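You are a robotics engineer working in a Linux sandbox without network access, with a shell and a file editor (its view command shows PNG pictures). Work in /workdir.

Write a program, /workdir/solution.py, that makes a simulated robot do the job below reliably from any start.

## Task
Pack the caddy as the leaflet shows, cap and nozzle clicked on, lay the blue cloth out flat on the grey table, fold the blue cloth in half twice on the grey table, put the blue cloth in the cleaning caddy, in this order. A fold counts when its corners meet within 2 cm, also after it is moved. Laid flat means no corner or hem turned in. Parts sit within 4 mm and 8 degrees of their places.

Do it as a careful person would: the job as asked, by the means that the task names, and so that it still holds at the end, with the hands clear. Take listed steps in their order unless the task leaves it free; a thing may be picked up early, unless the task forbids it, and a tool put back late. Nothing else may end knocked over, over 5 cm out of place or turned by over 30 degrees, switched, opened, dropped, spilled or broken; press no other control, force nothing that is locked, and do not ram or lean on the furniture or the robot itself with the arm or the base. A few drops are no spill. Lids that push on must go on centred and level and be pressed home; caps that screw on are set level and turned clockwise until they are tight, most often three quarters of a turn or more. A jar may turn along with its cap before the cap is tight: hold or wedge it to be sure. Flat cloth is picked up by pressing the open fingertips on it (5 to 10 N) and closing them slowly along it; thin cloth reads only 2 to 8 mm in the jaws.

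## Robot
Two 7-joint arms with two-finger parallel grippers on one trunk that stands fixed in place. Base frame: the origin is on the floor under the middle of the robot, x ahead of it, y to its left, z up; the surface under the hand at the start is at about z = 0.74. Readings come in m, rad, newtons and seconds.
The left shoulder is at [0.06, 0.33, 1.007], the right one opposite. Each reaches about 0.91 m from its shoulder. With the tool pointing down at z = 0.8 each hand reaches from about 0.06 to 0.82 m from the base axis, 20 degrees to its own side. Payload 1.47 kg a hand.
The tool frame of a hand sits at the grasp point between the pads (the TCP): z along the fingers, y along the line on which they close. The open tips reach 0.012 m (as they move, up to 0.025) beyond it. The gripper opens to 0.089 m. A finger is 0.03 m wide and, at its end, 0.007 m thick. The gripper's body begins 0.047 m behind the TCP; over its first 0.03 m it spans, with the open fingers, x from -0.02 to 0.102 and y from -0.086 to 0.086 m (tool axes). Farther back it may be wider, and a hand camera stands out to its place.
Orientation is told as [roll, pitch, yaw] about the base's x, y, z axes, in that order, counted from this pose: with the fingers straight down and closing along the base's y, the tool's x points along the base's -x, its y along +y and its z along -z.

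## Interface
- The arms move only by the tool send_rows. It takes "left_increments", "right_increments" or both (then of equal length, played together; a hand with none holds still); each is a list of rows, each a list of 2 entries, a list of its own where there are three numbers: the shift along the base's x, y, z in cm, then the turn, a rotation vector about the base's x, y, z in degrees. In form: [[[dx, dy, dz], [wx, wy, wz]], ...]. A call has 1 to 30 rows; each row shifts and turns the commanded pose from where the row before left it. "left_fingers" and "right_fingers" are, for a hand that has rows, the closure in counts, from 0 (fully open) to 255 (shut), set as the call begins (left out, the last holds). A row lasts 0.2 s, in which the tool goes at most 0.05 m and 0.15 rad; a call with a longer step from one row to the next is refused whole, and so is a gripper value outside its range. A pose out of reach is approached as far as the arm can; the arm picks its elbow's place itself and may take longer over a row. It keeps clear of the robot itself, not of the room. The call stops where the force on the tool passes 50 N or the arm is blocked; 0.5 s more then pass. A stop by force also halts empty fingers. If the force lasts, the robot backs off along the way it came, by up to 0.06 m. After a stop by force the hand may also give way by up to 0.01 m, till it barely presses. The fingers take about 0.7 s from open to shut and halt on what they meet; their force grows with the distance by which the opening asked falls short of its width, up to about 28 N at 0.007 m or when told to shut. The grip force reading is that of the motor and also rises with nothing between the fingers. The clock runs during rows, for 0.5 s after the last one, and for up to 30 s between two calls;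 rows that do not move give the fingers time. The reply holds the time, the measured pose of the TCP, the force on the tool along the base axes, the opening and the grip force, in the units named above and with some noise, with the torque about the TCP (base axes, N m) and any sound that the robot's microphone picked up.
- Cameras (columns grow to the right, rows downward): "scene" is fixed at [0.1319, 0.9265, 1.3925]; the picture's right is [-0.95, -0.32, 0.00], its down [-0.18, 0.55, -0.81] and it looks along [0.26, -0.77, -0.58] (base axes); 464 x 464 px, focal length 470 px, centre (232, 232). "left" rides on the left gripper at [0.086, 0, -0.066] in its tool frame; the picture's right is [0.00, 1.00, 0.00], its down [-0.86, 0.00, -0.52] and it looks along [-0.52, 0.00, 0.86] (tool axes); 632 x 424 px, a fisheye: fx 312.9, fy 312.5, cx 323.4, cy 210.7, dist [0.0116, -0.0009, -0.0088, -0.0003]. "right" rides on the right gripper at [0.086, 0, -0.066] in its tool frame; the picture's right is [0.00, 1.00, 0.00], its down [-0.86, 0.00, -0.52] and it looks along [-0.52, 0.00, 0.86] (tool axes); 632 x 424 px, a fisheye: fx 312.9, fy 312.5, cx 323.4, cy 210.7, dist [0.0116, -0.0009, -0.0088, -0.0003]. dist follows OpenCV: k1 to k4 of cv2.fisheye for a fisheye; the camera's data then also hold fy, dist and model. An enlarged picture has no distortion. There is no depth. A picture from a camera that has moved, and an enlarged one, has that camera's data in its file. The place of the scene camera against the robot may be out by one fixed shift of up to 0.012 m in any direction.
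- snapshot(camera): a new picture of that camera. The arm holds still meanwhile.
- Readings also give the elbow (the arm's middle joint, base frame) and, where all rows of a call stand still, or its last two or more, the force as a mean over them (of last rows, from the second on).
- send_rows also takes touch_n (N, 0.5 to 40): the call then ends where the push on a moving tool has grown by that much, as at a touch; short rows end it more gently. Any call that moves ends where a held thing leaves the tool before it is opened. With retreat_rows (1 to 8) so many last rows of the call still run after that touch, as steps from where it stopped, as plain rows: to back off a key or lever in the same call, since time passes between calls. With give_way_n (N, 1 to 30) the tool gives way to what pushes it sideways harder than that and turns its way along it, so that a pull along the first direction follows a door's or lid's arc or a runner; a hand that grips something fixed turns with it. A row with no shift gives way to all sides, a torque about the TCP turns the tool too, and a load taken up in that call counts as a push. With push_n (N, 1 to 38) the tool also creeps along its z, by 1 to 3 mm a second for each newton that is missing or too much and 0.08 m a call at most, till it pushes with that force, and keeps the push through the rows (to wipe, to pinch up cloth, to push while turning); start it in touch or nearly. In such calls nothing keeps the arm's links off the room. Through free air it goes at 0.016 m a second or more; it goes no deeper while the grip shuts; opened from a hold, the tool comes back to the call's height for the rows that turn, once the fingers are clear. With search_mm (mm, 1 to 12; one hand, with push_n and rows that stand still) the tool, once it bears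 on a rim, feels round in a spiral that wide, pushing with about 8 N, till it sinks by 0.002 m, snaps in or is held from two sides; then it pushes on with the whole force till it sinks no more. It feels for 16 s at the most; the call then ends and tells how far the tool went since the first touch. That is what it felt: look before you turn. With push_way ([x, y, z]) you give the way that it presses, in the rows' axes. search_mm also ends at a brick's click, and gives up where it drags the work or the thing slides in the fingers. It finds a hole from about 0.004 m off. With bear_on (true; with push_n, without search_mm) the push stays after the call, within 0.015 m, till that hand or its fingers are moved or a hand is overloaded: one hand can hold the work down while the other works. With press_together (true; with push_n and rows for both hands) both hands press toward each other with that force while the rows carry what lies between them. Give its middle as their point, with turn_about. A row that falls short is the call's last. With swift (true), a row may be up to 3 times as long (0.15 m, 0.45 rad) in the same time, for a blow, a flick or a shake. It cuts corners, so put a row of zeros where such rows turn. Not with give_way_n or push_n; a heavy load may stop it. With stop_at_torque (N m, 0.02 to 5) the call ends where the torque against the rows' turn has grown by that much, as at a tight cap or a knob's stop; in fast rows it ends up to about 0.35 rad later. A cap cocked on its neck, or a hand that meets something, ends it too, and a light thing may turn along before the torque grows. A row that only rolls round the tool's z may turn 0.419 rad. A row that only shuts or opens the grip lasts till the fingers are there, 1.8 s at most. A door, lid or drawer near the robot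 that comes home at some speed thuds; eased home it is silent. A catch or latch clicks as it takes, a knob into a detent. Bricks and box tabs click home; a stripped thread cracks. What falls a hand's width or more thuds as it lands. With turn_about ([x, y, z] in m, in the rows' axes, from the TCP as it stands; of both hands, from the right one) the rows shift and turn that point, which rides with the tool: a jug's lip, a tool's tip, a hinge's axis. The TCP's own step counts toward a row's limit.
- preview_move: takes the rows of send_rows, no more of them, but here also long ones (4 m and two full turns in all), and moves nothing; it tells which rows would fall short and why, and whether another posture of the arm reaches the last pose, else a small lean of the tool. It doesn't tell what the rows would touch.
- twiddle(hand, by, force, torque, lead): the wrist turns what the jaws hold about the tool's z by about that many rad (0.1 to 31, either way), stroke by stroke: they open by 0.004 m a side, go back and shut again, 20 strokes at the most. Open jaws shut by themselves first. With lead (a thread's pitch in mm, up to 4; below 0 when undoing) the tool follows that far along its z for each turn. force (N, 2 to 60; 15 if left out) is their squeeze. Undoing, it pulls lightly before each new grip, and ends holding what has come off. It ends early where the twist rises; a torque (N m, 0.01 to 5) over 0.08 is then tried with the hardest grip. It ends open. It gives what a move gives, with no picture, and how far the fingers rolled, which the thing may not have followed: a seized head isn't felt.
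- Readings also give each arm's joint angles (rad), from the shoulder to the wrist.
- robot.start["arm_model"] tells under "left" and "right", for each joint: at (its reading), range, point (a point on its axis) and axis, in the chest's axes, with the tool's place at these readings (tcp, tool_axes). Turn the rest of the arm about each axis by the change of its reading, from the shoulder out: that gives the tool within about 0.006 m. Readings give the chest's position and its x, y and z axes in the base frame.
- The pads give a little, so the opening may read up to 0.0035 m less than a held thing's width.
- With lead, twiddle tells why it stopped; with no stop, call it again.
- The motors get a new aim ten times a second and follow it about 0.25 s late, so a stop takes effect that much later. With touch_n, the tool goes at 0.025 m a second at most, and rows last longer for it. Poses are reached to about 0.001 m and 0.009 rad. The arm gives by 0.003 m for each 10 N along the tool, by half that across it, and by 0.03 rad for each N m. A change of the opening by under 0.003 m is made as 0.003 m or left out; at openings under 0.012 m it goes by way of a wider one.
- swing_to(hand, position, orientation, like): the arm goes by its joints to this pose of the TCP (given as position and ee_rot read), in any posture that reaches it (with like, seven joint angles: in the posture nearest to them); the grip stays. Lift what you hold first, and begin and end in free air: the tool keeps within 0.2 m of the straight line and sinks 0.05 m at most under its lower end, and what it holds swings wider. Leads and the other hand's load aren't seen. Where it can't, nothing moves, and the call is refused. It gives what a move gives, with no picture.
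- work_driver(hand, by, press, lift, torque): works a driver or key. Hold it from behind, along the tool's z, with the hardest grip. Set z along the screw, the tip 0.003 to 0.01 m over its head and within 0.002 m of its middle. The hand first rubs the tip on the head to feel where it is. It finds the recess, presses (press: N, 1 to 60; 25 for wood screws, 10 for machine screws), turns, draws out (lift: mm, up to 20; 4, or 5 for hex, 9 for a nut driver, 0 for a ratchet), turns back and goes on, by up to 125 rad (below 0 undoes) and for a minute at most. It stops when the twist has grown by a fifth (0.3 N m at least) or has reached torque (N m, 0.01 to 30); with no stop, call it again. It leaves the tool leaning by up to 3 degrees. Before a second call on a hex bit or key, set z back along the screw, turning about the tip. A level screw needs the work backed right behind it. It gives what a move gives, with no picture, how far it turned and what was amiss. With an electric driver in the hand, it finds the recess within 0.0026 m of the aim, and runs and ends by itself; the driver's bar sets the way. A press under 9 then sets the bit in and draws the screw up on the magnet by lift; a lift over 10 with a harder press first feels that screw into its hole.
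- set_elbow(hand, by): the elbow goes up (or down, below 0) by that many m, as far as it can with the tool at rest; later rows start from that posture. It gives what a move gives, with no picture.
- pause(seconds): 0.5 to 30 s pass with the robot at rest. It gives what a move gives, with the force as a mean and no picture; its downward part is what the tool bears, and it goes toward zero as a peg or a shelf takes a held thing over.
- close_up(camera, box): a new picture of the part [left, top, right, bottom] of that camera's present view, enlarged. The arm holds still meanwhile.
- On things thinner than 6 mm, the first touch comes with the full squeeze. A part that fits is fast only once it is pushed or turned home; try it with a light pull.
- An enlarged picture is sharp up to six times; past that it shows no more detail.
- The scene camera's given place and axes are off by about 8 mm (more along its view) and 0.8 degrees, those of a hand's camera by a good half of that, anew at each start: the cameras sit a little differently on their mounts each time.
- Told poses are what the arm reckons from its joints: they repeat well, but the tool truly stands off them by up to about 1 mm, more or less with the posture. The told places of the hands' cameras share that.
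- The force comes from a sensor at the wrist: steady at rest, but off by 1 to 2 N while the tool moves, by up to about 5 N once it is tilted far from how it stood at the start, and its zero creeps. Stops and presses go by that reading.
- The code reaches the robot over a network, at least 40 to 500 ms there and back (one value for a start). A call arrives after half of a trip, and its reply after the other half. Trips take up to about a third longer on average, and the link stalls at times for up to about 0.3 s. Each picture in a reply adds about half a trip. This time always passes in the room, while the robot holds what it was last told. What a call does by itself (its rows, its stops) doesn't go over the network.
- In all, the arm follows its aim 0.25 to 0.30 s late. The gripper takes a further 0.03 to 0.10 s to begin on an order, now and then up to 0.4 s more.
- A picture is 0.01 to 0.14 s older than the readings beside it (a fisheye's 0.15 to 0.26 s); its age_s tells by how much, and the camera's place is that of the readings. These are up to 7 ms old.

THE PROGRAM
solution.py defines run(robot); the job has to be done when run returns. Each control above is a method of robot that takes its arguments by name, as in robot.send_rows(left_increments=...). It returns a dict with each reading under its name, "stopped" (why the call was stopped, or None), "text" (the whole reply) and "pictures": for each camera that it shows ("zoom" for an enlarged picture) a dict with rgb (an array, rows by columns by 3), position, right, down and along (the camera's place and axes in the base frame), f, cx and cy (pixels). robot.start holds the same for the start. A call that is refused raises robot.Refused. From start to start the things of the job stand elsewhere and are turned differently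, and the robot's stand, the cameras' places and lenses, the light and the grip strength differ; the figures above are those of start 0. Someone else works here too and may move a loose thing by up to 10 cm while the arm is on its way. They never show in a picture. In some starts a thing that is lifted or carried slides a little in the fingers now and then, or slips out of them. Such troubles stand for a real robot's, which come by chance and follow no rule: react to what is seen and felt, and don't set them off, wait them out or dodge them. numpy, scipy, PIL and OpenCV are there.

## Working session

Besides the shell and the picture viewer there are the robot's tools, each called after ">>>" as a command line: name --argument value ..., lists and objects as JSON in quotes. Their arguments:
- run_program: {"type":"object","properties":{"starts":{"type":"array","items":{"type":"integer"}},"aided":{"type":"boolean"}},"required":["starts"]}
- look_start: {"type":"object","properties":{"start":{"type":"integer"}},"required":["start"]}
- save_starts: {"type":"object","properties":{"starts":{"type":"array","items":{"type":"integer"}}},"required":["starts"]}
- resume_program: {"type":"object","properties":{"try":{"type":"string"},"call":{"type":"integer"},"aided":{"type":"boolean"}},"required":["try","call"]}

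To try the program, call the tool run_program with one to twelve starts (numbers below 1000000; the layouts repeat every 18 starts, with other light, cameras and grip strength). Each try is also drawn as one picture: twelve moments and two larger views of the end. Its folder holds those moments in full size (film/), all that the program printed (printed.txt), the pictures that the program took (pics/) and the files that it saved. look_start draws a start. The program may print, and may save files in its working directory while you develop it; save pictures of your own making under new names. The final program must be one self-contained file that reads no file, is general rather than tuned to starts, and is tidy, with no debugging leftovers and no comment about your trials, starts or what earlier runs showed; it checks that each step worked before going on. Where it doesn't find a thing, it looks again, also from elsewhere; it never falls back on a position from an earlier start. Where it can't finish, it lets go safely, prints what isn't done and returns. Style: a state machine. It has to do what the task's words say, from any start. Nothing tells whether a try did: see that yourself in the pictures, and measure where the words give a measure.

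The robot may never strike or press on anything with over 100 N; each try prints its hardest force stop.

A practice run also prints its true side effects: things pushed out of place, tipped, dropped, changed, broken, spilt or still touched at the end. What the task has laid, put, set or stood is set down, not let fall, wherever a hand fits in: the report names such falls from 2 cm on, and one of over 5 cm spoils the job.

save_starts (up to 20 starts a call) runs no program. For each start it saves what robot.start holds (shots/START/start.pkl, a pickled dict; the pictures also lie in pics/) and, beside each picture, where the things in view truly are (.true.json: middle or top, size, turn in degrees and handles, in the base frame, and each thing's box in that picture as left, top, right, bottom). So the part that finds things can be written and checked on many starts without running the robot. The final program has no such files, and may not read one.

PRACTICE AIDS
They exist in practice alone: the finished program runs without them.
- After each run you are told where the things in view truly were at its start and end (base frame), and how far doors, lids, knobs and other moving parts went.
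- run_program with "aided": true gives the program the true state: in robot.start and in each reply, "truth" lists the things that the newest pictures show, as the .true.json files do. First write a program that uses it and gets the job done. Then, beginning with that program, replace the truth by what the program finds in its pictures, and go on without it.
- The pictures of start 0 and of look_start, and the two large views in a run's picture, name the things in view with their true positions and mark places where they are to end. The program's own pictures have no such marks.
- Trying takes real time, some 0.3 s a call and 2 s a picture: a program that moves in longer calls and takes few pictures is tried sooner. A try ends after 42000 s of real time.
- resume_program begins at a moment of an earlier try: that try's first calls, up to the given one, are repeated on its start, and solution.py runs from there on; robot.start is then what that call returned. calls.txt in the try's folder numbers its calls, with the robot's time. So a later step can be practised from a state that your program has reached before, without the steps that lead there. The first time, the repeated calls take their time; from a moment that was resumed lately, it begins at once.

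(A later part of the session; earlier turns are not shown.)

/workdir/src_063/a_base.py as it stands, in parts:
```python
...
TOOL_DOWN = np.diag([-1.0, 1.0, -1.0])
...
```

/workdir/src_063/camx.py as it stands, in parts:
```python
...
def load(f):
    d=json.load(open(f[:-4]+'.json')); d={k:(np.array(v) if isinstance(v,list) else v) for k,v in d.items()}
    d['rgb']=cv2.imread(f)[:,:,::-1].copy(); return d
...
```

```bash
cd /workdir; for f in runs/0[456]*/log.txt; do n=$(grep -c "NOT ARRIVED" $f); if [ $n -gt 0 ]; then echo "$(basename $(dirname $f)) $n $(grep -B2 'NOT ARRIVED' $f | grep -oE '\(row [0-9]+: [^;]*|STOP.{0,70}' | sed -E 's/\(row [0-9]+: //' | sort | uniq -c | sort -rn | head -2 | tr -s ' ' | tr '\n' ';' | cut -c1-150)"; fi; done; cat src/e_plan.py | sed -n 1,183p
```

```text
045_start36 2  2 the arm would meet the other arm; 1 STOP stopped in row 7 (left hand): the arm was blocked (arm near the other;
045_start38 2  1 the arm would meet the other arm; 1 the arm is stretched;
045_start39 1  1 STOP stopped in row 17 (right hand): the held thing left the tool; the com;
045_start40 1  1 STOP stopped in row 6 (left hand): the held thing left the tool; the comma;
045_start50 2  1 the arm would meet the other arm; 1 STOP stopped in row 7 (left hand): the arm was blocked (arm near the other;
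045_start51 1  1 STOP stopped in row 19 (right hand): the held thing left the tool; the com;
047_start54 11  7 the arm would meet the robot's body; 3 joint 4 at its end (1 is at the shoulder);
047_start59 3  5 the arm is stretched;
047_start62 1  1 STOP stopped in row 5 (right hand): the held thing left the tool; the comm;
047_start68 2  1 the arm would meet the other arm; 1 STOP stopped in row 7 (left hand): the arm was blocked (arm near the other;
048_start74 2  1 the arm would meet the other arm; 1 the arm is stretched;
049_start25 3  1 the arm would meet the other arm; 1 the arm is stretched;
049_start29 8  4 the arm would meet the other arm;
049_start43 2  1 the arm would meet the other arm;
049_start56 2  1 the arm would meet the other arm; 1 the arm is stretched;
051_start78 2  1 the arm would meet the other arm;
053_start101 2  1 STOP stopped in row 15 (left hand): the held thing left the tool; the comm; 1 STOP stopped in row 13 (left hand): the held thing left the tool; the
055_start101 2  1 STOP stopped in row 28 (right hand): the held thing left the tool; the com; 1 STOP stopped in row 18 (right hand): the held thing left the tool; th
055_start118 1  1 STOP stopped in row 13 (right hand): the held thing left the tool; the com;
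059_start123 1  1 STOP stopped in row 21 (right hand): the held thing left the tool; the com;
059_start136 1  1 the arm is stretched;
059_start143 2  1 STOP stopped in row 7 (right hand): the held thing left the tool; the comm; 1 STOP stopped in row 15 (right hand): the held thing left the tool; th
061_start114 3  1 STOP stopped in row 7 (right hand): the held thing left the tool; the comm; 1 STOP stopped in row 16 (right hand): the held thing left the tool; th
061_start136 2  2 the arm is stretched;
061_start139 2  4 the arm is stretched;
061_start141 1  1 the arm is stretched;
061_start40 3  1 STOP stopped in row 5 (right hand): the held thing left the tool; the comm; 1 STOP stopped in row 25 (right hand): the held thing left the tool; th
062_start138 1  1 STOP stopped in row 12 (left hand): the held thing left the tool; the comm;
062_start140 4  4 the arm is stretched;
062_start149 2  2 the arm is stretched;
062_start156 2  1 the arm is stretched;
063_start160 2  2 the arm is stretched;
063_start164 12  7 the arm would meet the other arm; 2 STOP stopped in row 4 (left hand): the force on the tool passed its limit ;
063_start167 2  3 the arm is stretched;


# ---------------------------------------------------------------- how to carry a part

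STAND_OFF = 0.065
ENTRY = {SPRAY: 0.024, BRUSH: 0.024, BLOWER: 0.024, CAP: 0.024, NOZZLE: 0.01}
BASES = {CAP: (SPRAY, 0.083), NOZZLE: (BLOWER, 0.085)}


class Grip:
    """A way to hold a part: the angle of its top from the back of the hand towards the camera (degrees), the height
    on the part that lies between the pads, how far behind the tips and towards the camera that is (mm), and a cost."""

    def __init__(self, slant, height, depth, shift=0.0, cost=0.0):
        self.slant, self.cost = np.radians(slant), cost
        self.height, self.depth, self.shift = height / 1000, depth / 1000, shift / 1000

    def width(self, part):
        """The part's greatest width between the pads."""
        beyond = np.linspace(0, part.length, 50) - self.height
        behind = self.depth + beyond * np.cos(self.slant)
        between = (np.abs(self.shift + beyond * np.sin(self.slant)) < 0.015) & (behind > 0) & (behind < 0.038)
        return 2 * max(part.radius_at(self.height + by) for by in beyond[between])

    def poses(self, placed):
        """Tool poses all round the part that hold it so, with the jaws closing nearly level."""
        axis = placed.axis
        first = unit(np.cross(axis, UP if abs(axis[2]) < 0.95 else heading(0)))
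        turns = np.arange(24)[:, None] * np.pi / 12
        y = np.cos(turns) * first + np.sin(turns) * np.cross(axis, first)
        x = np.sin(self.slant) * axis + np.cos(self.slant) * np.cross(axis, y)
        R = np.dstack([x, y, np.cross(x, y)])
        R = R[(np.abs(y[:, 2]) < 0.3) & (R[:, 2, 2] < 0.2) & (x[:, 2] > -0.8)]
        return placed.at(self.height) - R @ [self.shift, 0, tip_length(self.width(placed.part)) - self.depth], R


GRIPS = {
    SPRAY: [Grip(0, 66, 11), Grip(40, 60, 15), Grip(70, 52, 11), Grip(90, 50, 15), Grip(-90, 50, 15)],
    BLOWER: [Grip(0, 50, 12), Grip(40, 50, 15), Grip(65, 50, 16), Grip(82.6, 50, 18), Grip(-82.6, 50, 18)],
    BRUSH: [Grip(38, 54, 12), Grip(50, 58, 14), Grip(65, 58, 14), Grip(72, 60, 4.5, cost=0.5), Grip(88, 60, 8.5),
            Grip(-88, 60, 8.5)],
    CAP: [Grip(0, 19, 11), Grip(35, 20, 7, cost=0.2), Grip(75, 19, 8.5), Grip(90, 17, 12), Grip(-90, 15, 12),
          Grip(160, 12, 9, -5), Grip(-110, 14, 7, -3), Grip(180, 13, 13), Grip(90, 28, 12, cost=0.4),
          Grip(90, 2, 12, cost=0.4), Grip(-90, 28, 12, cost=0.4), Grip(-90, 2, 12, cost=0.4)],
    NOZZLE: [Grip(-45, 13, 4.6, -10.4), Grip(100, 12, 6.5), Grip(-100, 12, 6.5), Grip(0, 12, 8),
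             Grip(100, 0, 8.5, cost=0.3), Grip(-100, 0, 8.5, cost=0.3), Grip(-60, 11, 5.9, -11.6, 0.2),
             Grip(100, 32, 3.2, cost=0.6), Grip(-100, 32, 3.2, cost=0.6)]}


@dataclass
class Hold:
    """A hand at a part: its pose, its joints, how wide it can open there, and what speaks against it."""
    p: np.ndarray
    R: np.ndarray
    q: np.ndarray
    opening: float
    cost: float


@dataclass
class Transfer:
    """One trip of a part: to its seat, or to a free spot where the other hand or another grip takes over."""
    hand: str
    grip: Grip
    pick: Hold
    place: Hold
    target: Placed
    final: bool
    cost: float


def seat_of(part, room):
    """Where the part belongs."""
    if part in BASES:
        base, height = room.parts[BASES[part][0]], BASES[part][1]
        return Placed(part, base.at(height + part.length / 2), base.axis)
    hole = room.slabs[CADDY].place([*HOLES[part][:2], 0])
    return Placed(part, at_height(hole, HOLE_FLOOR + part.length / 2), UP)


def stand_off(p, R, rise=0.0):
    return p - STAND_OFF * R[..., 2] + rise * UP


class Planner:
    """Finds the cheapest chain of one or two trips that brings a part to its seat."""

    def __init__(self, body, room, part, failed=()):
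        self.body, self.part, self.failed = body, part, failed
        self.heights = room.heights((part,), max(0.74, room.parts[part].centre[0] + 0.07))
        self.obstacles = Obstacles(self.heights)
        self.at_seat = Obstacles(room.heights(but=(part, BASES[part][0]))) if part in BASES else self.obstacles
        self.seat = seat_of(part, room)
        self.seats = {(hand, grip): self.holds(hand, grip, [self.seat], self.at_seat, ENTRY[part])[0]
                      for hand, grip in product(HANDS, GRIPS[part])}

    def holds(self, hand, grip, places, obstacles, rise=0.0):
        """For each place of the part, the ways in which that hand can hold it there."""
        poses = [grip.poses(placed) for placed in places]
        owner = np.repeat(np.arange(len(places)), [len(p) for p, _ in poses])
        p, R = (np.concatenate(column) for column in zip(*poses))
        arm, width, found = self.body.arms[hand], grip.width(self.part), [[] for _ in places]
        (fingers, rest), (wide, wide_rest) = (hand_shape(width, width + extra) for extra in (0.009, 0.02))
        wrists, opposite = p - 0.25 * R[..., 2], self.body.arms[other(hand)].shoulder
        keep = ((np.linalg.norm(wrists - arm.shoulder, axis=1) < 0.73) & (np.hypot(*(wrists - opposite).T[:2]) > 0.25)
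                & ((wrists[:, 0] > 0.17) | (np.abs(wrists[:, 1]) > 0.5)))
        p, R, owner = p[keep], R[keep], owner[keep]
        short = np.maximum(-obstacles.clearance(p, R, fingers, 0.0025), 0) / np.maximum(-R[:, 2, 2], 0.01)
        p = p - (short + 0.001 * (short > 0))[:, None] * R[..., 2]
        keep = (short < 0.55 * grip.depth - 0.001) & (obstacles.clearance(p, R, rest, 0.008) > 0.004)
        p, R, owner, short = p[keep], R[keep], owner[keep], short[keep]
        q, back = arm.postures(p, R), stand_off(p, R, rise)
        slack = np.minimum(arm.slack(q), arm.slack(arm.postures(back, R)))
        height = np.minimum(obstacles.arm_clearance(arm, q), obstacles.clearance(p, R, wide_rest, 0.02) + 0.01)
        roomy = (obstacles.clearance(p, R, wide, 0.008) > -0.0005) & (obstacles.clearance(p, R, wide_rest, 0.008) > 0)
        cost = (3 * np.clip(0.3 - slack, 0, 1) + 15 * np.clip(0.04 - height, 0, 0.04) + 0.5 * ~roomy
                + 0.2 * np.arccos(np.clip(-R[:, 2, 2], -1, 1)) + 1.5 * np.abs(R[:, 2, 1])
                + 2.5 * np.clip(0.45 - q[:, 5], 0, 0.4) + 2 * short / grip.depth)
        for other_hand, place, turned in self.failed:
            alike = (np.linalg.norm(p - place, axis=1) < 0.03) & ((R * turned).sum((1, 2)) > 2.8)
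            cost += 2.5 * alike * (other_hand == hand)
        for i in np.flatnonzero((slack > 0.03) & (obstacles.arm_clearance(arm, q) > 0)):
            found[owner[i]].append(Hold(p[i], R[i], q[i], width + (0.02 if roomy[i] else 0.009), cost[i]))
        return found

    def trip(self, hand, grip, picks, places, target, extra=0.0):
        now = self.body.joints(hand)
        trips = [Transfer(hand, grip, pick, place, target, target is self.seat, extra + grip.cost + pick.cost
                          + place.cost + 0.04 * (np.abs(pick.q - now).sum() + np.abs(pick.q - place.q).sum()))
                 for pick, place in product(picks, places)]
        return min(trips, key=lambda trip: trip.cost, default=None)

    def free_spots(self):
        """A few well spread places on the bare table between the arms, with a cost for being hemmed in."""
        x, y = GRID[..., 0], GRID[..., 1]
        room = CELL * cv2.distanceTransform(np.uint8((self.heights < TABLE + 0.002) & (x > NEAR_EDGE)), cv2.DIST_L2, 5)
        merit = np.minimum(room, 0.1) - 0.15 * np.abs(y) - 0.2 * np.clip(x - 0.5, 0, 1)
        merit[(room < self.part.length / 2 + 0.015) | (x < NEAR_EDGE + 0.065) | (np.abs(y) > 0.3)] = -1
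        spots = []
        while merit.max() > -1 and len(spots) < 10:
            cell = np.unravel_index(merit.argmax(), merit.shape)
            spots.append((GRID[cell], 6 * max(0.0, 0.09 - room[cell])))
            merit[np.linalg.norm(GRID - GRID[cell], axis=-1) < 0.06] = -1
        return spots

    def stopovers(self):
        """Ways to leave the part on the table, each with the cost of getting it from there to its seat."""
        tilts = [tilt for tilt in self.part.tilts if tilt < 3 and (tilt > 1 or self.part.radius > 0.013)]
        axes = [np.cos(tilt) * UP + np.sin(tilt) * heading(azimuth)
                for tilt in tilts for azimuth in (np.arange(12) * np.pi / 6 if tilt else (0.0,))]
        pairs = list(product(self.free_spots(), axes))
        places = [Placed(self.part, spot + self.part.rise(axis) * UP, axis) for (spot, _), axis in pairs]
        costs = np.full(len(places), np.inf)
        for (hand, grip), seats in self.seats.items():
            for i, picks in enumerate(self.holds(hand, grip, places, self.obstacles) if seats and places else ()):
                best = [min(holds, key=lambda hold: hold.cost) for holds in (picks, seats) if holds]
                if picks:
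                    onward = grip.cost + best[0].cost + best[1].cost + 0.04 * np.abs(best[0].q - best[1].q).sum()
                    costs[i] = min(costs[i], 0.6 + onward + pairs[i][0][1])
        return [(placed, cost) for placed, cost in zip(places, costs) if cost < np.inf]

    def plan(self, placed, patience):
        """The next trip for the part; the less patience is left, the more a stopover counts against it."""
        picks = {key: self.holds(*key, [placed], self.obstacles)[0] for key in self.seats}
        trips = [self.trip(*key, picks[key], self.seats[key], self.seat) for key in self.seats]
        if min((trip.cost for trip in trips if trip), default=np.inf) > 1.0:
            stopovers = self.stopovers()
            for key in (key for key in self.seats if picks[key] and stopovers):
                holds = self.holds(*key, [target for target, _ in stopovers], self.obstacles)
                trips += [self.trip(*key, picks[key], places, target, cost + 2.0 * (1 - patience))
                          for places, (target, cost) in zip(holds, stopovers)]
        return min((trip for trip in trips if trip), key=lambda trip: trip.cost, default=None)

    def onward(self, trip, to_seat):
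        """A new end for a trip whose part is in the hand already."""
        ends = [(self.seat, 0.0 if to_seat else 9.0, self.seats[trip.hand, trip.grip])]
        stopovers = self.stopovers()
        if stopovers:
            holds = self.holds(trip.hand, trip.grip, [target for target, _ in stopovers], self.obstacles)
            ends += [(*stopover, places) for stopover, places in zip(stopovers, holds)]
        here = replace(trip.pick, q=self.body.joints(trip.hand))
        trips = [self.trip(trip.hand, trip.grip, [here], places, target, cost) for target, cost, places in ends]
        return min((trip for trip in trips if trip), key=lambda trip: trip.cost, default=None)
```

```bash
cd /workdir; cat t/dry.py | head -30; cat t/mock.py | head -60; python3 - <<'EOF'
exec(open('/workdir/t/ld.py').read())
C=pickle.load(open('/workdir/runs/063_start164/calls.pkl','rb'))
for c in C:
    if c[0] in(62,63,65):
        r=c[3]
        if 'left_position' not in r: continue
        p=np.array(r['left_position']); R=Rotation.from_euler('xyz',r['left_ee_rot']).as_matrix()@TOOL_DOWN
        print(c[0],p,r['left_joint angles'],'cam',p+R@[.1,0,-.06],'wrist',p-.25*R[:,2])
    if c[0]==65: print(np.round(np.cumsum(np.array(c[2]['left_increments'])[:,0],0)).tolist())
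EOF
```

```text
import ast,builtins,sys
src=open('/workdir/solution.py').read(); t=ast.parse(src)
defs=set(dir(builtins))
for n in ast.walk(t):
    if isinstance(n,(ast.FunctionDef,ast.ClassDef)): defs.add(n.name)
    elif isinstance(n,ast.Name) and isinstance(n.ctx,ast.Store): defs.add(n.id)
    elif isinstance(n,ast.arg): defs.add(n.arg)
    elif isinstance(n,ast.alias): defs.add((n.asname or n.name).split('.')[0])
    elif isinstance(n,ast.ExceptHandler) and n.name: defs.add(n.name)
print('undefined',{n.id for n in ast.walk(t) if isinstance(n,ast.Name) and n.id not in defs})
attrs={n.attr for n in ast.walk(t) if isinstance(n,ast.Attribute) and isinstance(n.ctx,ast.Store)}|defs
print('self attrs',{n.attr for n in ast.walk(t) if isinstance(n,ast.Attribute) and isinstance(n.value,ast.Name) and n.value.id=='self' and n.attr not in attrs})
used={n.attr for n in ast.walk(t) if isinstance(n,ast.Attribute)}|{n.id for n in ast.walk(t) if isinstance(n,ast.Name) and isinstance(n.ctx,ast.Load)}
print('unused',[n.name for n in ast.walk(t) if isinstance(n,(ast.FunctionDef,ast.ClassDef)) and n.name not in used and not n.name.startswith('__')],[x.id for n in t.body if isinstance(n,ast.Assign) for g in n.targets for x in ast.walk(g) if isinstance(x,ast.Name) and x.id not in used])
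__name__='x'; exec(open('/workdir/t/free.py').read())
for f in ('g_pack','h_fold','i_run'): exec(compile(open('/workdir/src/%s.py'%f).read(),f,'exec'))
import copy,traceback
class Fake:
    class Refused(Exception): pass
    def __init__(s,n): s.start=pickle.load(open(f'/workdir/shots/{n}/start.pkl','rb')); s.r={k:v for k,v in s.start.items() if k!='pictures'}; s.arms={h:Arm(s.start,h) for h in HANDS}; s.hold=.003
    def set(s,h,p,R):
        s.r[h+'_position']=list(p); s.r[h+'_ee_rot']=list(Rotation.from_matrix(R@TOOL_DOWN).as_euler('xyz')); q=s.arms[h].posture(p,R)
        if not np.isnan(q[0]): s.r[h+'_joint angles']=list(q)
    def send_rows(s,**k):
        s.r=dict(s.r)
        for h in HANDS:
            if h+'_increments' not in k: continue
            p=np.array(s.r[h+'_position']); R=Rotation.from_euler('xyz',s.r[h+'_ee_rot']).as_matrix()@TOOL_DOWN
            for d,w in k[h+'_increments']:
                assert np.linalg.norm(d)<=5.001 and np.linalg.norm(w)<=8.6,(d,w); p=p+np.array(d)/100; R=turn(np.radians(w))@R
            s.set(h,p,R)
            if h+'_fingers' in k: s.r[h+'_finger_gap']=max(FULL_GAP*(1-k[h+'_fingers']/255),s.hold)
        return {**s.r,'stopped':None,'text':''}
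    def swing_to(s,hand,position,orientation,like): s.r=dict(s.r); s.set(hand,np.array(position),Rotation.from_euler('xyz',orientation).as_matrix()@TOOL_DOWN); return {**s.r,'stopped':None,'text':''}
    def snapshot(s,camera): return {'pictures':{camera:s.start['pictures'][camera]},'stopped':None,'text':''}
    def close_up(s,camera,box): return {'pictures':{'zoom':s.start['pictures'][camera]},'stopped':None,'text':''}
def job(n):
    f=Fake(n); j=Folder(f); j.room=room_of(n)
    for h in HANDS:
        pic=f.start['pictures'][h]; j.cameras.mounts[h]=np.zeros(6); j.cameras.greys[h]=table_grey(View(pic)); j.cameras.lenses[h]=View(pic,j.body.pose(h),np.zeros(6),j.cameras.greys[h])
    return j
def go(j,f,*a):
    t=time.time()
    try: r=f(*a); print(f.__name__,'->',getattr(r,'__name__',r),'%.1fs'%(time.time()-t),end=' | '); return r
    except GiveUp as e: print(f.__name__,'GiveUp',e)
    except Exception: traceback.print_exc()
if sys.argv[0].endswith('mock.py'):
  for n in (0,1,8):
    j=job(n); O={h:Outline(j.cameras.lenses['left']) for h in HANDS}; j.after_packing()
    s=go(j,j.choose_hem,j.planner(),O)
    if j.hem:
        j.pinches={'right':j.pinches.get('right') or j.pinches['left']}; j.see_pinch=lambda *a:True; go(j,j.draw_clear); go(j,j.hang_cloth); go(j,j.draw_out)
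    go(j,j.widen_gap); j.part=NOZZLE; j.room.parts[NOZZLE]=Placed(NOZZLE,at_height(j.room.slabs[BOARD].place([.05,0,0]),TABLE+NOZZLE.radius),heading(j.room.slabs[BOARD].yaw+np.pi/2)); go(j,j.make_room)
    j.body.move('right',*under_edge(.207,-.02,.745,38,.006),gap=0); go(j,j.hoist_folded); go(j,j.stow_folded); go(j,j.check_stowed); go(j,j.put_cloth_down); go(j,j.let_everything_go); print()
62 [ 0.3505 -0.3775  0.8344] [0.421, 1.264, 0.981, 1.639, -0.117, -0.297, -0.983] cam [ 0.3508 -0.3652  0.9504] wrist [ 0.3508 -0.1508  0.9397]
63 [ 0.3503 -0.3775  0.8343] [0.421, 1.264, 0.981, 1.639, -0.117, -0.297, -0.983] cam [ 0.3506 -0.3652  0.9503] wrist [ 0.3506 -0.1508  0.9396]
65 [ 0.2312 -0.3351  0.917 ] [0.726, 0.557, 0.628, 1.827, 0.127, 0.265, -0.492] cam [ 0.2433 -0.3773  1.025 ] wrist [ 0.2605 -0.1819  1.1124]
[[0.0, 0.0, 2.0], [-3.0, -0.0, 3.0], [-5.0, -0.0, 3.0], [-9.0, 1.0, 5.0], [-10.0, 2.0, 6.0], [-11.0, 3.0, 7.0], [-12.0, 4.0, 8.0], [-12.0, 5.0, 9.0], [-12.0, 7.0, 10.0], [-12.0, 8.0, 11.0], [-12.0, 10.0, 11.0], [-12.0, 11.0, 11.0], [-11.0, 13.0, 12.0], [-10.0, 15.0, 13.0], [-10.0, 17.0, 14.0], [-9.0, 19.0, 15.0], [-8.0, 21.0, 16.0], [-7.0, 23.0, 17.0], [-7.0, 25.0, 18.0], [-6.0, 28.0, 19.0], [-6.0, 30.0, 20.0], [-6.0, 33.0, 21.0], [-5.0, 35.0, 22.0], [-5.0, 38.0, 22.0], [-5.0, 38.0, 22.0], [-5.0, 38.0, 22.0]]
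```

```bash
cd /workdir && ls && wc -l src/* && cat mkf.sh mkp.sh && cat t/ed.py
```

```text
__pycache__
exp
lc.sh
lg.sh
mk.sh
mkf.sh
mkp.sh
mkx.sh
mont.py
pics
runs
s2.sh
s3.sh
shots
solution.py
src
src_045
src_047
src_048
src_049
src_051
src_052
src_056
src_060
src_061
src_063
src_0800
src_1130
src_1600
start0
summ.sh
t
tab.py
v
   279 src/a_base.py
   255 src/b_sight.py
   461 src/c_parts.py
    14 src/camx.py
   144 src/d_room.py
    40 src/dev.py
    51 src/dev2.py
   183 src/e_plan.py
   431 src/f_cloth.py
   587 src/g_pack.py
   534 src/h_fold.py
    11 src/i_run.py
    57 src/xlib.py
  3047 total
#!/bin/bash
cd /workdir; cat src/a_base.py src/b_sight.py src/c_parts.py src/d_room.py src/e_plan.py src/f_cloth.py src/g_pack.py src/h_fold.py src/i_run.py > solution.py; python3 -m py_compile solution.py
#!/bin/bash
cd /workdir; cat src/a_base.py src/b_*.py src/c_parts.py src/d_room.py src/e_*.py src/f_*.py src/g_*.py src/h_*.py src/i_run.py src/dev.py src/dev2.py "$@" 2>/dev/null > solution.py; python3 -m py_compile solution.py
def sub(f,a,b,n=1):
    s=open(f).read(); assert s.count(a)>=1,(f,a); open(f,'w').write(s.replace(a,b) if n==0 else s.replace(a,b,n))
def func(f,name,new):
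    """replace a def (method or function) by new text"""
    import re
    s=open(f).read(); m=re.search(r'^( *)def %s\('%name,s,re.M); assert m,(f,name); ind=len(m.group(1)); lines=s[m.start():].split('\n'); k=1
    while k<len(lines) and (not lines[k].strip() or len(lines[k])-len(lines[k].lstrip())>ind): k+=1
    while not lines[k-1].strip(): k-=1
    open(f,'w').write(s[:m.start()]+new.strip('\n')+'\n'+'\n'.join(lines[k:]))
A,B,C,D,E,F,G,H=['/workdir/src/'+n+'.py' for n in('a_base','b_sight','c_parts','d_room','e_plan','f_cloth','g_pack','h_fold')]
```

```bash
cd /workdir && cat src/a_base.py
```

```text
"""Packs the cleaning caddy, lays the blue cloth out flat, folds it twice and puts it in the caddy.

The job is a state machine: each state is a method of Packer or Folder that acts, checks the outcome with the hands'
cameras or by feel, and returns the next state. Lengths are in metres and angles in radians unless told otherwise;
a pose is a pair (p, R) of the TCP's place and the tool's axes in the base frame.
"""
from collections import Counter
from dataclasses import dataclass, replace
from functools import cached_property
from itertools import product

import cv2
import numpy as np
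from scipy.ndimage import gaussian_filter1d, maximum_filter1d
from scipy.spatial.transform import Rotation

HANDS = ("left", "right")
SIDE = {"left": 1, "right": -1}
UP = np.array([0.0, 0.0, 1.0])
TOOL_DOWN = np.diag([-1.0, 1.0, -1.0])
FULL_GAP = 0.0887
BOTH_OPEN = dict.fromkeys(HANDS, FULL_GAP)
TABLE, BOARD_TOP, CADDY_TOP, HOLE_FLOOR = 0.74, 0.758, 0.769, 0.745
NEAR_EDGE, FAR_EDGE = 0.2, 0.78


# ---------------------------------------------------------------- geometry

def unit(v):
    v = np.asarray(v, float)
    return v / np.maximum(np.linalg.norm(v, axis=-1, keepdims=True), 1e-12)


def turn(rotvec):
    return cv2.Rodrigues(np.asarray(rotvec, float))[0]


def rotvec(matrix):
    return Rotation.from_matrix(matrix).as_rotvec()


def angle(a, b):
    return float(np.arccos(np.clip(unit(a) @ unit(b), -1.0, 1.0)))


def heading(azimuth):
    return np.array([np.cos(azimuth), np.sin(azimuth), 0.0])


def azimuth_of(v):
    return float(np.arctan2(v[1], v[0]))


def at_height(point, z):
    return np.array([point[0], point[1], z])


def tool_axes(camera_side, lean=0.0):
    """Fingers down with the camera towards that azimuth; a positive lean lifts the camera."""
    x = heading(camera_side)
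    return np.column_stack([x, np.cross(-UP, x), -UP]) @ turn([0.0, lean, 0.0])


def tip_length(gap):
    """How far the fingertips reach beyond the TCP at that opening."""
    return float(np.sqrt(0.055 ** 2 - (gap / 2 - 0.008) ** 2) - 0.0289)


def other(hand):
    return "left" if hand == "right" else "right"


# ---------------------------------------------------------------- the arms

class Arm:
    """Kinematics of one arm, from the model that the robot hands out; it works on many poses at once."""

    def __init__(self, start, hand):
        model = start["arm_model"][hand]
        chest, axes = np.array(start["chest position"]), np.array(start["chest axes"])
        self.zero = np.array(model["at"])
        self.points = np.array(model["point"]) @ axes + chest
        self.axes = unit(np.array(model["axis"]) @ axes)
        self.skews = np.cross(np.eye(3), self.axes[:, None])
        self.tcp = np.array(model["tcp"]) @ axes + chest
        self.tool = Rotation.from_matrix((np.array(model["tool_axes"]) @ axes).T).as_matrix()
        self.shoulder = self.points[0]
        self.low, self.high = np.array(model["range"]).T
        self.low[[3, 5]], self.high[5] = (0.7, -1.2), 2.7

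    def forward(self, q):
        R, t = np.tile(np.eye(3), (len(q), 1, 1)), np.zeros((len(q), 3))
        points, axes = np.empty((2, len(q), 7, 3))
        for i, skew in enumerate(self.skews):
            points[:, i], axes[:, i] = R @ self.points[i] + t, R @ self.axes[i]
            by = (q[:, i] - self.zero[i])[:, None, None]
            R = R @ (np.eye(3) + np.sin(by) * skew + (1 - np.cos(by)) * skew @ skew)
            t = points[:, i] - R @ self.points[i]
        return R @ self.tcp + t, R @ self.tool, points, axes

    def postures(self, p, R):
        """Joint angles for poses, with the elbow up and the wrist bent down; not a number where out of reach."""
        away = p - 0.25 * R[..., 2] - self.shoulder
        q = np.tile([0.0, 0.0, 0.0, 1.9, 0.0, 1.24, 0.0], (len(p), 1))
        q[:, 0] = np.arctan2(away[:, 1], away[:, 0])
        _, tool, _, axes = self.forward(q)
        across = unit(R[..., 1] - R[:, 2:, 1] * (R[..., 2] - UP) / np.minimum(R[:, 2:, 2] - 1, -0.1))
        q[:, 6] = np.arctan2((np.cross(tool[..., 1], across) * axes[:, 6]).sum(1), (tool[..., 1] * across).sum(1))
        todo = np.flatnonzero(np.linalg.norm(away, axis=1) < 0.73)
        solved = np.zeros(len(p), bool)
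        for _ in range(20):
            if not len(todo):
                break
            tcp, tool, points, axes = self.forward(q[todo])
            error = np.c_[p[todo] - tcp, 0.25 * rotvec(R[todo] @ tool.transpose(0, 2, 1)), -0.05 * q[todo, 2]]
            J = np.dstack([np.cross(axes, tcp[:, None] - points), 0.25 * axes, 0 * axes[..., :1]])
            J[:, 2, 6] = 0.05
            step = np.linalg.solve(J @ J.transpose(0, 2, 1) + 2e-4 * np.eye(7), J @ error[..., None])[..., 0]
            q[todo] += step * np.minimum(1.0, 0.6 / (np.abs(step).max(1, keepdims=True) + 1e-9))
            q[:, :6] = np.clip(q[:, :6], self.low[:6], self.high[:6])
            solved[todo] = np.abs(error[:, :6]).max(1) < 5e-4
            todo = todo[~solved[todo]]
        q[:, 6] = (q[:, 6] + np.pi) % (2 * np.pi) - np.pi
        return np.where(solved[:, None], q, np.nan)

    def posture(self, p, R):
        return self.postures(np.array([p], float), np.array([R]))[0]

    def track(self, q, path):
        """The postures that the arm passes through on rows, where it always moves its joints as little as it can."""
        postures = [q]
        for (p, R), share in product(path, (0.5, 1.0)):
            tcp, tool, points, axes = (a[0] for a in self.forward(postures[-1][None]))
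            J = np.c_[np.cross(axes, tcp - points), axes]
            error = share * np.r_[p - tcp, rotvec(R @ tool.T)]
            postures.append(postures[-1] + J @ np.linalg.solve(J.T @ J + 1e-4 * np.eye(6), error))
        return np.array(postures)

    def elbow(self, q):
        return self.forward(q[None])[2][0, 3]

    def spine(self, q):
        """Points along the arm from the shoulder to the hand."""
        joints = self.forward(np.nan_to_num(q))[2]
        links = [np.linspace(joints[:, a], joints[:, b], 6, axis=1) for a, b in ((0, 3), (3, 5), (5, 6))]
        return np.concatenate(links, 1)

    def slack(self, q):
        """Room left in the tightest joint, in rad; below zero where the pose can't be held."""
        return np.nan_to_num(np.minimum(q - self.low, self.high - q).min(-1), nan=-1.0)


class Body:
    """Moves the two arms and keeps the newest readings."""

    STEP, TURN = 0.048, 0.145

    def __init__(self, robot):
        self.robot = robot
        self.reading = robot.start
        self.arms = {hand: Arm(robot.start, hand) for hand in HANDS}

    def call(self, name, **arguments):
        reply = getattr(self.robot, name)(**arguments)
        if "left_position" in reply:
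            self.reading = reply
        return reply

    def pose(self, hand):
        R = Rotation.from_euler("xyz", self.reading[hand + "_ee_rot"]).as_matrix() @ TOOL_DOWN
        return np.array(self.reading[hand + "_position"]), R

    def at(self, hand):
        return np.array(self.reading[hand + "_position"])

    def joints(self, hand):
        return np.array(self.reading[hand + "_joint angles"])

    def gap(self, hand):
        return self.reading[hand + "_finger_gap"]

    def grips(self, hand):
        return self.reading[hand + "_grip_force"] > 12

    def force(self, hand):
        return np.array(self.reading[hand + "_force"])

    def has_bumped(self, hand):
        """Whether the last move ended against something in the room."""
        stopped = self.reading["stopped"] or ""
        return np.linalg.norm(self.force(hand)) > 12 or "force" in stopped or "outside" in stopped

    def follow(self, paths, gaps=None, **options):
        """Plays lists of poses, a row each; gaps sets the jaws' openings as it begins."""
        count = max(len(path) for path in paths.values())
        rows = {}
        for hand, path in paths.items():
            poses = [self.pose(hand)] + list(path) + [path[-1]] * (count - len(path))
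            rows[hand] = [[(100 * (b[0] - a[0])).tolist(), np.degrees(rotvec(b[1] @ a[1].T)).tolist()]
                          for a, b in zip(poses, poses[1:])]
        for first in range(0, count, 30):
            arguments = {hand + "_increments": rows[hand][first:first + 30] for hand in rows}
            for hand, gap in (gaps or {}).items():
                arguments[hand + "_fingers"] = int(np.clip(round(255 * (1 - gap / FULL_GAP)), 0, 255))
            reply = self.call("send_rows", **arguments, **options)
            if reply["stopped"]:
                break
        return reply

    def line(self, start, end, count):
        swing = rotvec(end[1] @ start[1].T)
        return [(start[0] + s * (end[0] - start[0]), turn(s * swing) @ start[1])
                for s in np.arange(1, count + 1) / count]

    def rows_needed(self, start, end, step):
        return max(1, int(np.ceil(max(np.linalg.norm(end[0] - start[0]) / step,
                                      np.linalg.norm(rotvec(end[1] @ start[1].T)) / self.TURN))))

    def through(self, routes, step=STEP):
        """Rows along straight legs through the given poses, the hands keeping pace leg by leg."""
        paths = {hand: [] for hand in routes}
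        last = {hand: self.pose(hand) for hand in routes}
        for leg in range(max(len(route) for route in routes.values())):
            ends = {hand: route[min(leg, len(route) - 1)] for hand, route in routes.items()}
            ends = {hand: (np.asarray(p, float), last[hand][1] if R is None else R) for hand, (p, R) in ends.items()}
            count = max(self.rows_needed(last[hand], ends[hand], step) for hand in routes)
            for hand in routes:
                paths[hand] += self.line(last[hand], ends[hand], count)
            last = ends
        return paths

    def rows_along(self, hand, poses, step=STEP):
        """Rows at an even pace along a chain of poses, keeping its sharp corners."""
        poses = [self.pose(hand)] + poses
        path, kept = [], poses[0]
        for pose, after in zip(poses[1:], poses[2:] + [None]):
            straight = after is not None and angle(pose[0] - kept[0], after[0] - pose[0]) < 0.5
            passed_by = straight and self.rows_needed(kept, after, step) == 1
            if not passed_by and not np.allclose(pose[0], kept[0], atol=1e-6):
                path, kept = path + self.line(kept, pose, self.rows_needed(kept, pose, step)), pose
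        return path

    def move(self, hand, p, R=None, gap=None, step=STEP, **options):
        return self.follow(self.through({hand: [(p, R)]}, step), None if gap is None else {hand: gap}, **options)

    def still(self, hands, rows, gaps=None, **options):
        return self.follow({hand: [self.pose(hand)] * rows for hand in hands}, gaps, **options)

    def way_round(self, hand, p, R, pieces=10):
        """Poses on the way to a pose that keep the joints off their stops."""
        arm, now = self.arms[hand], self.joints(hand)
        goal = arm.posture(p, R)
        if np.isnan(goal[0]):
            return self.line(self.pose(hand), (p, R), pieces)
        shares = np.arange(pieces + 1)[:, None] / pieces
        places, turns, _, _ = arm.forward(now + shares * (goal - now))
        places[:, 2] = self.at(hand)[2] + shares[:, 0] * (p[2] - self.at(hand)[2])
        return list(zip(places[1:-1], turns[1:-1])) + [(p, R)]

    def keeps_posture(self, hand, path):
        """Whether those rows leave the elbow up and the joints off their stops."""
        arm = self.arms[hand]
        passed, usual = arm.track(self.joints(hand), path), arm.posture(*path[-1])
        return np.isnan(usual[0]) or (np.abs(passed[4:, [0, 6]]).max(initial=0) < arm.high[0] - 0.02
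                                      and arm.slack(passed[-1]) > min(0.15, arm.slack(usual) - 0.08)
                                      and arm.elbow(passed[-1])[2] > arm.elbow(usual)[2] - 0.1)

    def swing(self, hand, p, R):
        """Goes by the joints into the usual posture for a pose, and tells whether the robot would."""
        like, orientation = self.arms[hand].posture(p, R), Rotation.from_matrix(R @ TOOL_DOWN).as_euler("xyz")
        arguments = {"position": np.asarray(p).tolist(), "orientation": orientation.tolist(), "like": like.tolist()}
        try:
            return not np.isnan(like[0]) and not self.call("swing_to", hand=hand, **arguments)["stopped"]
        except self.robot.Refused:
            return False

    def is_at(self, hand, p, R, within=0.003):
        now, turned = self.pose(hand)
        return np.linalg.norm(now - p) < within and np.linalg.norm(rotvec(R @ turned.T)) < 12 * within
```

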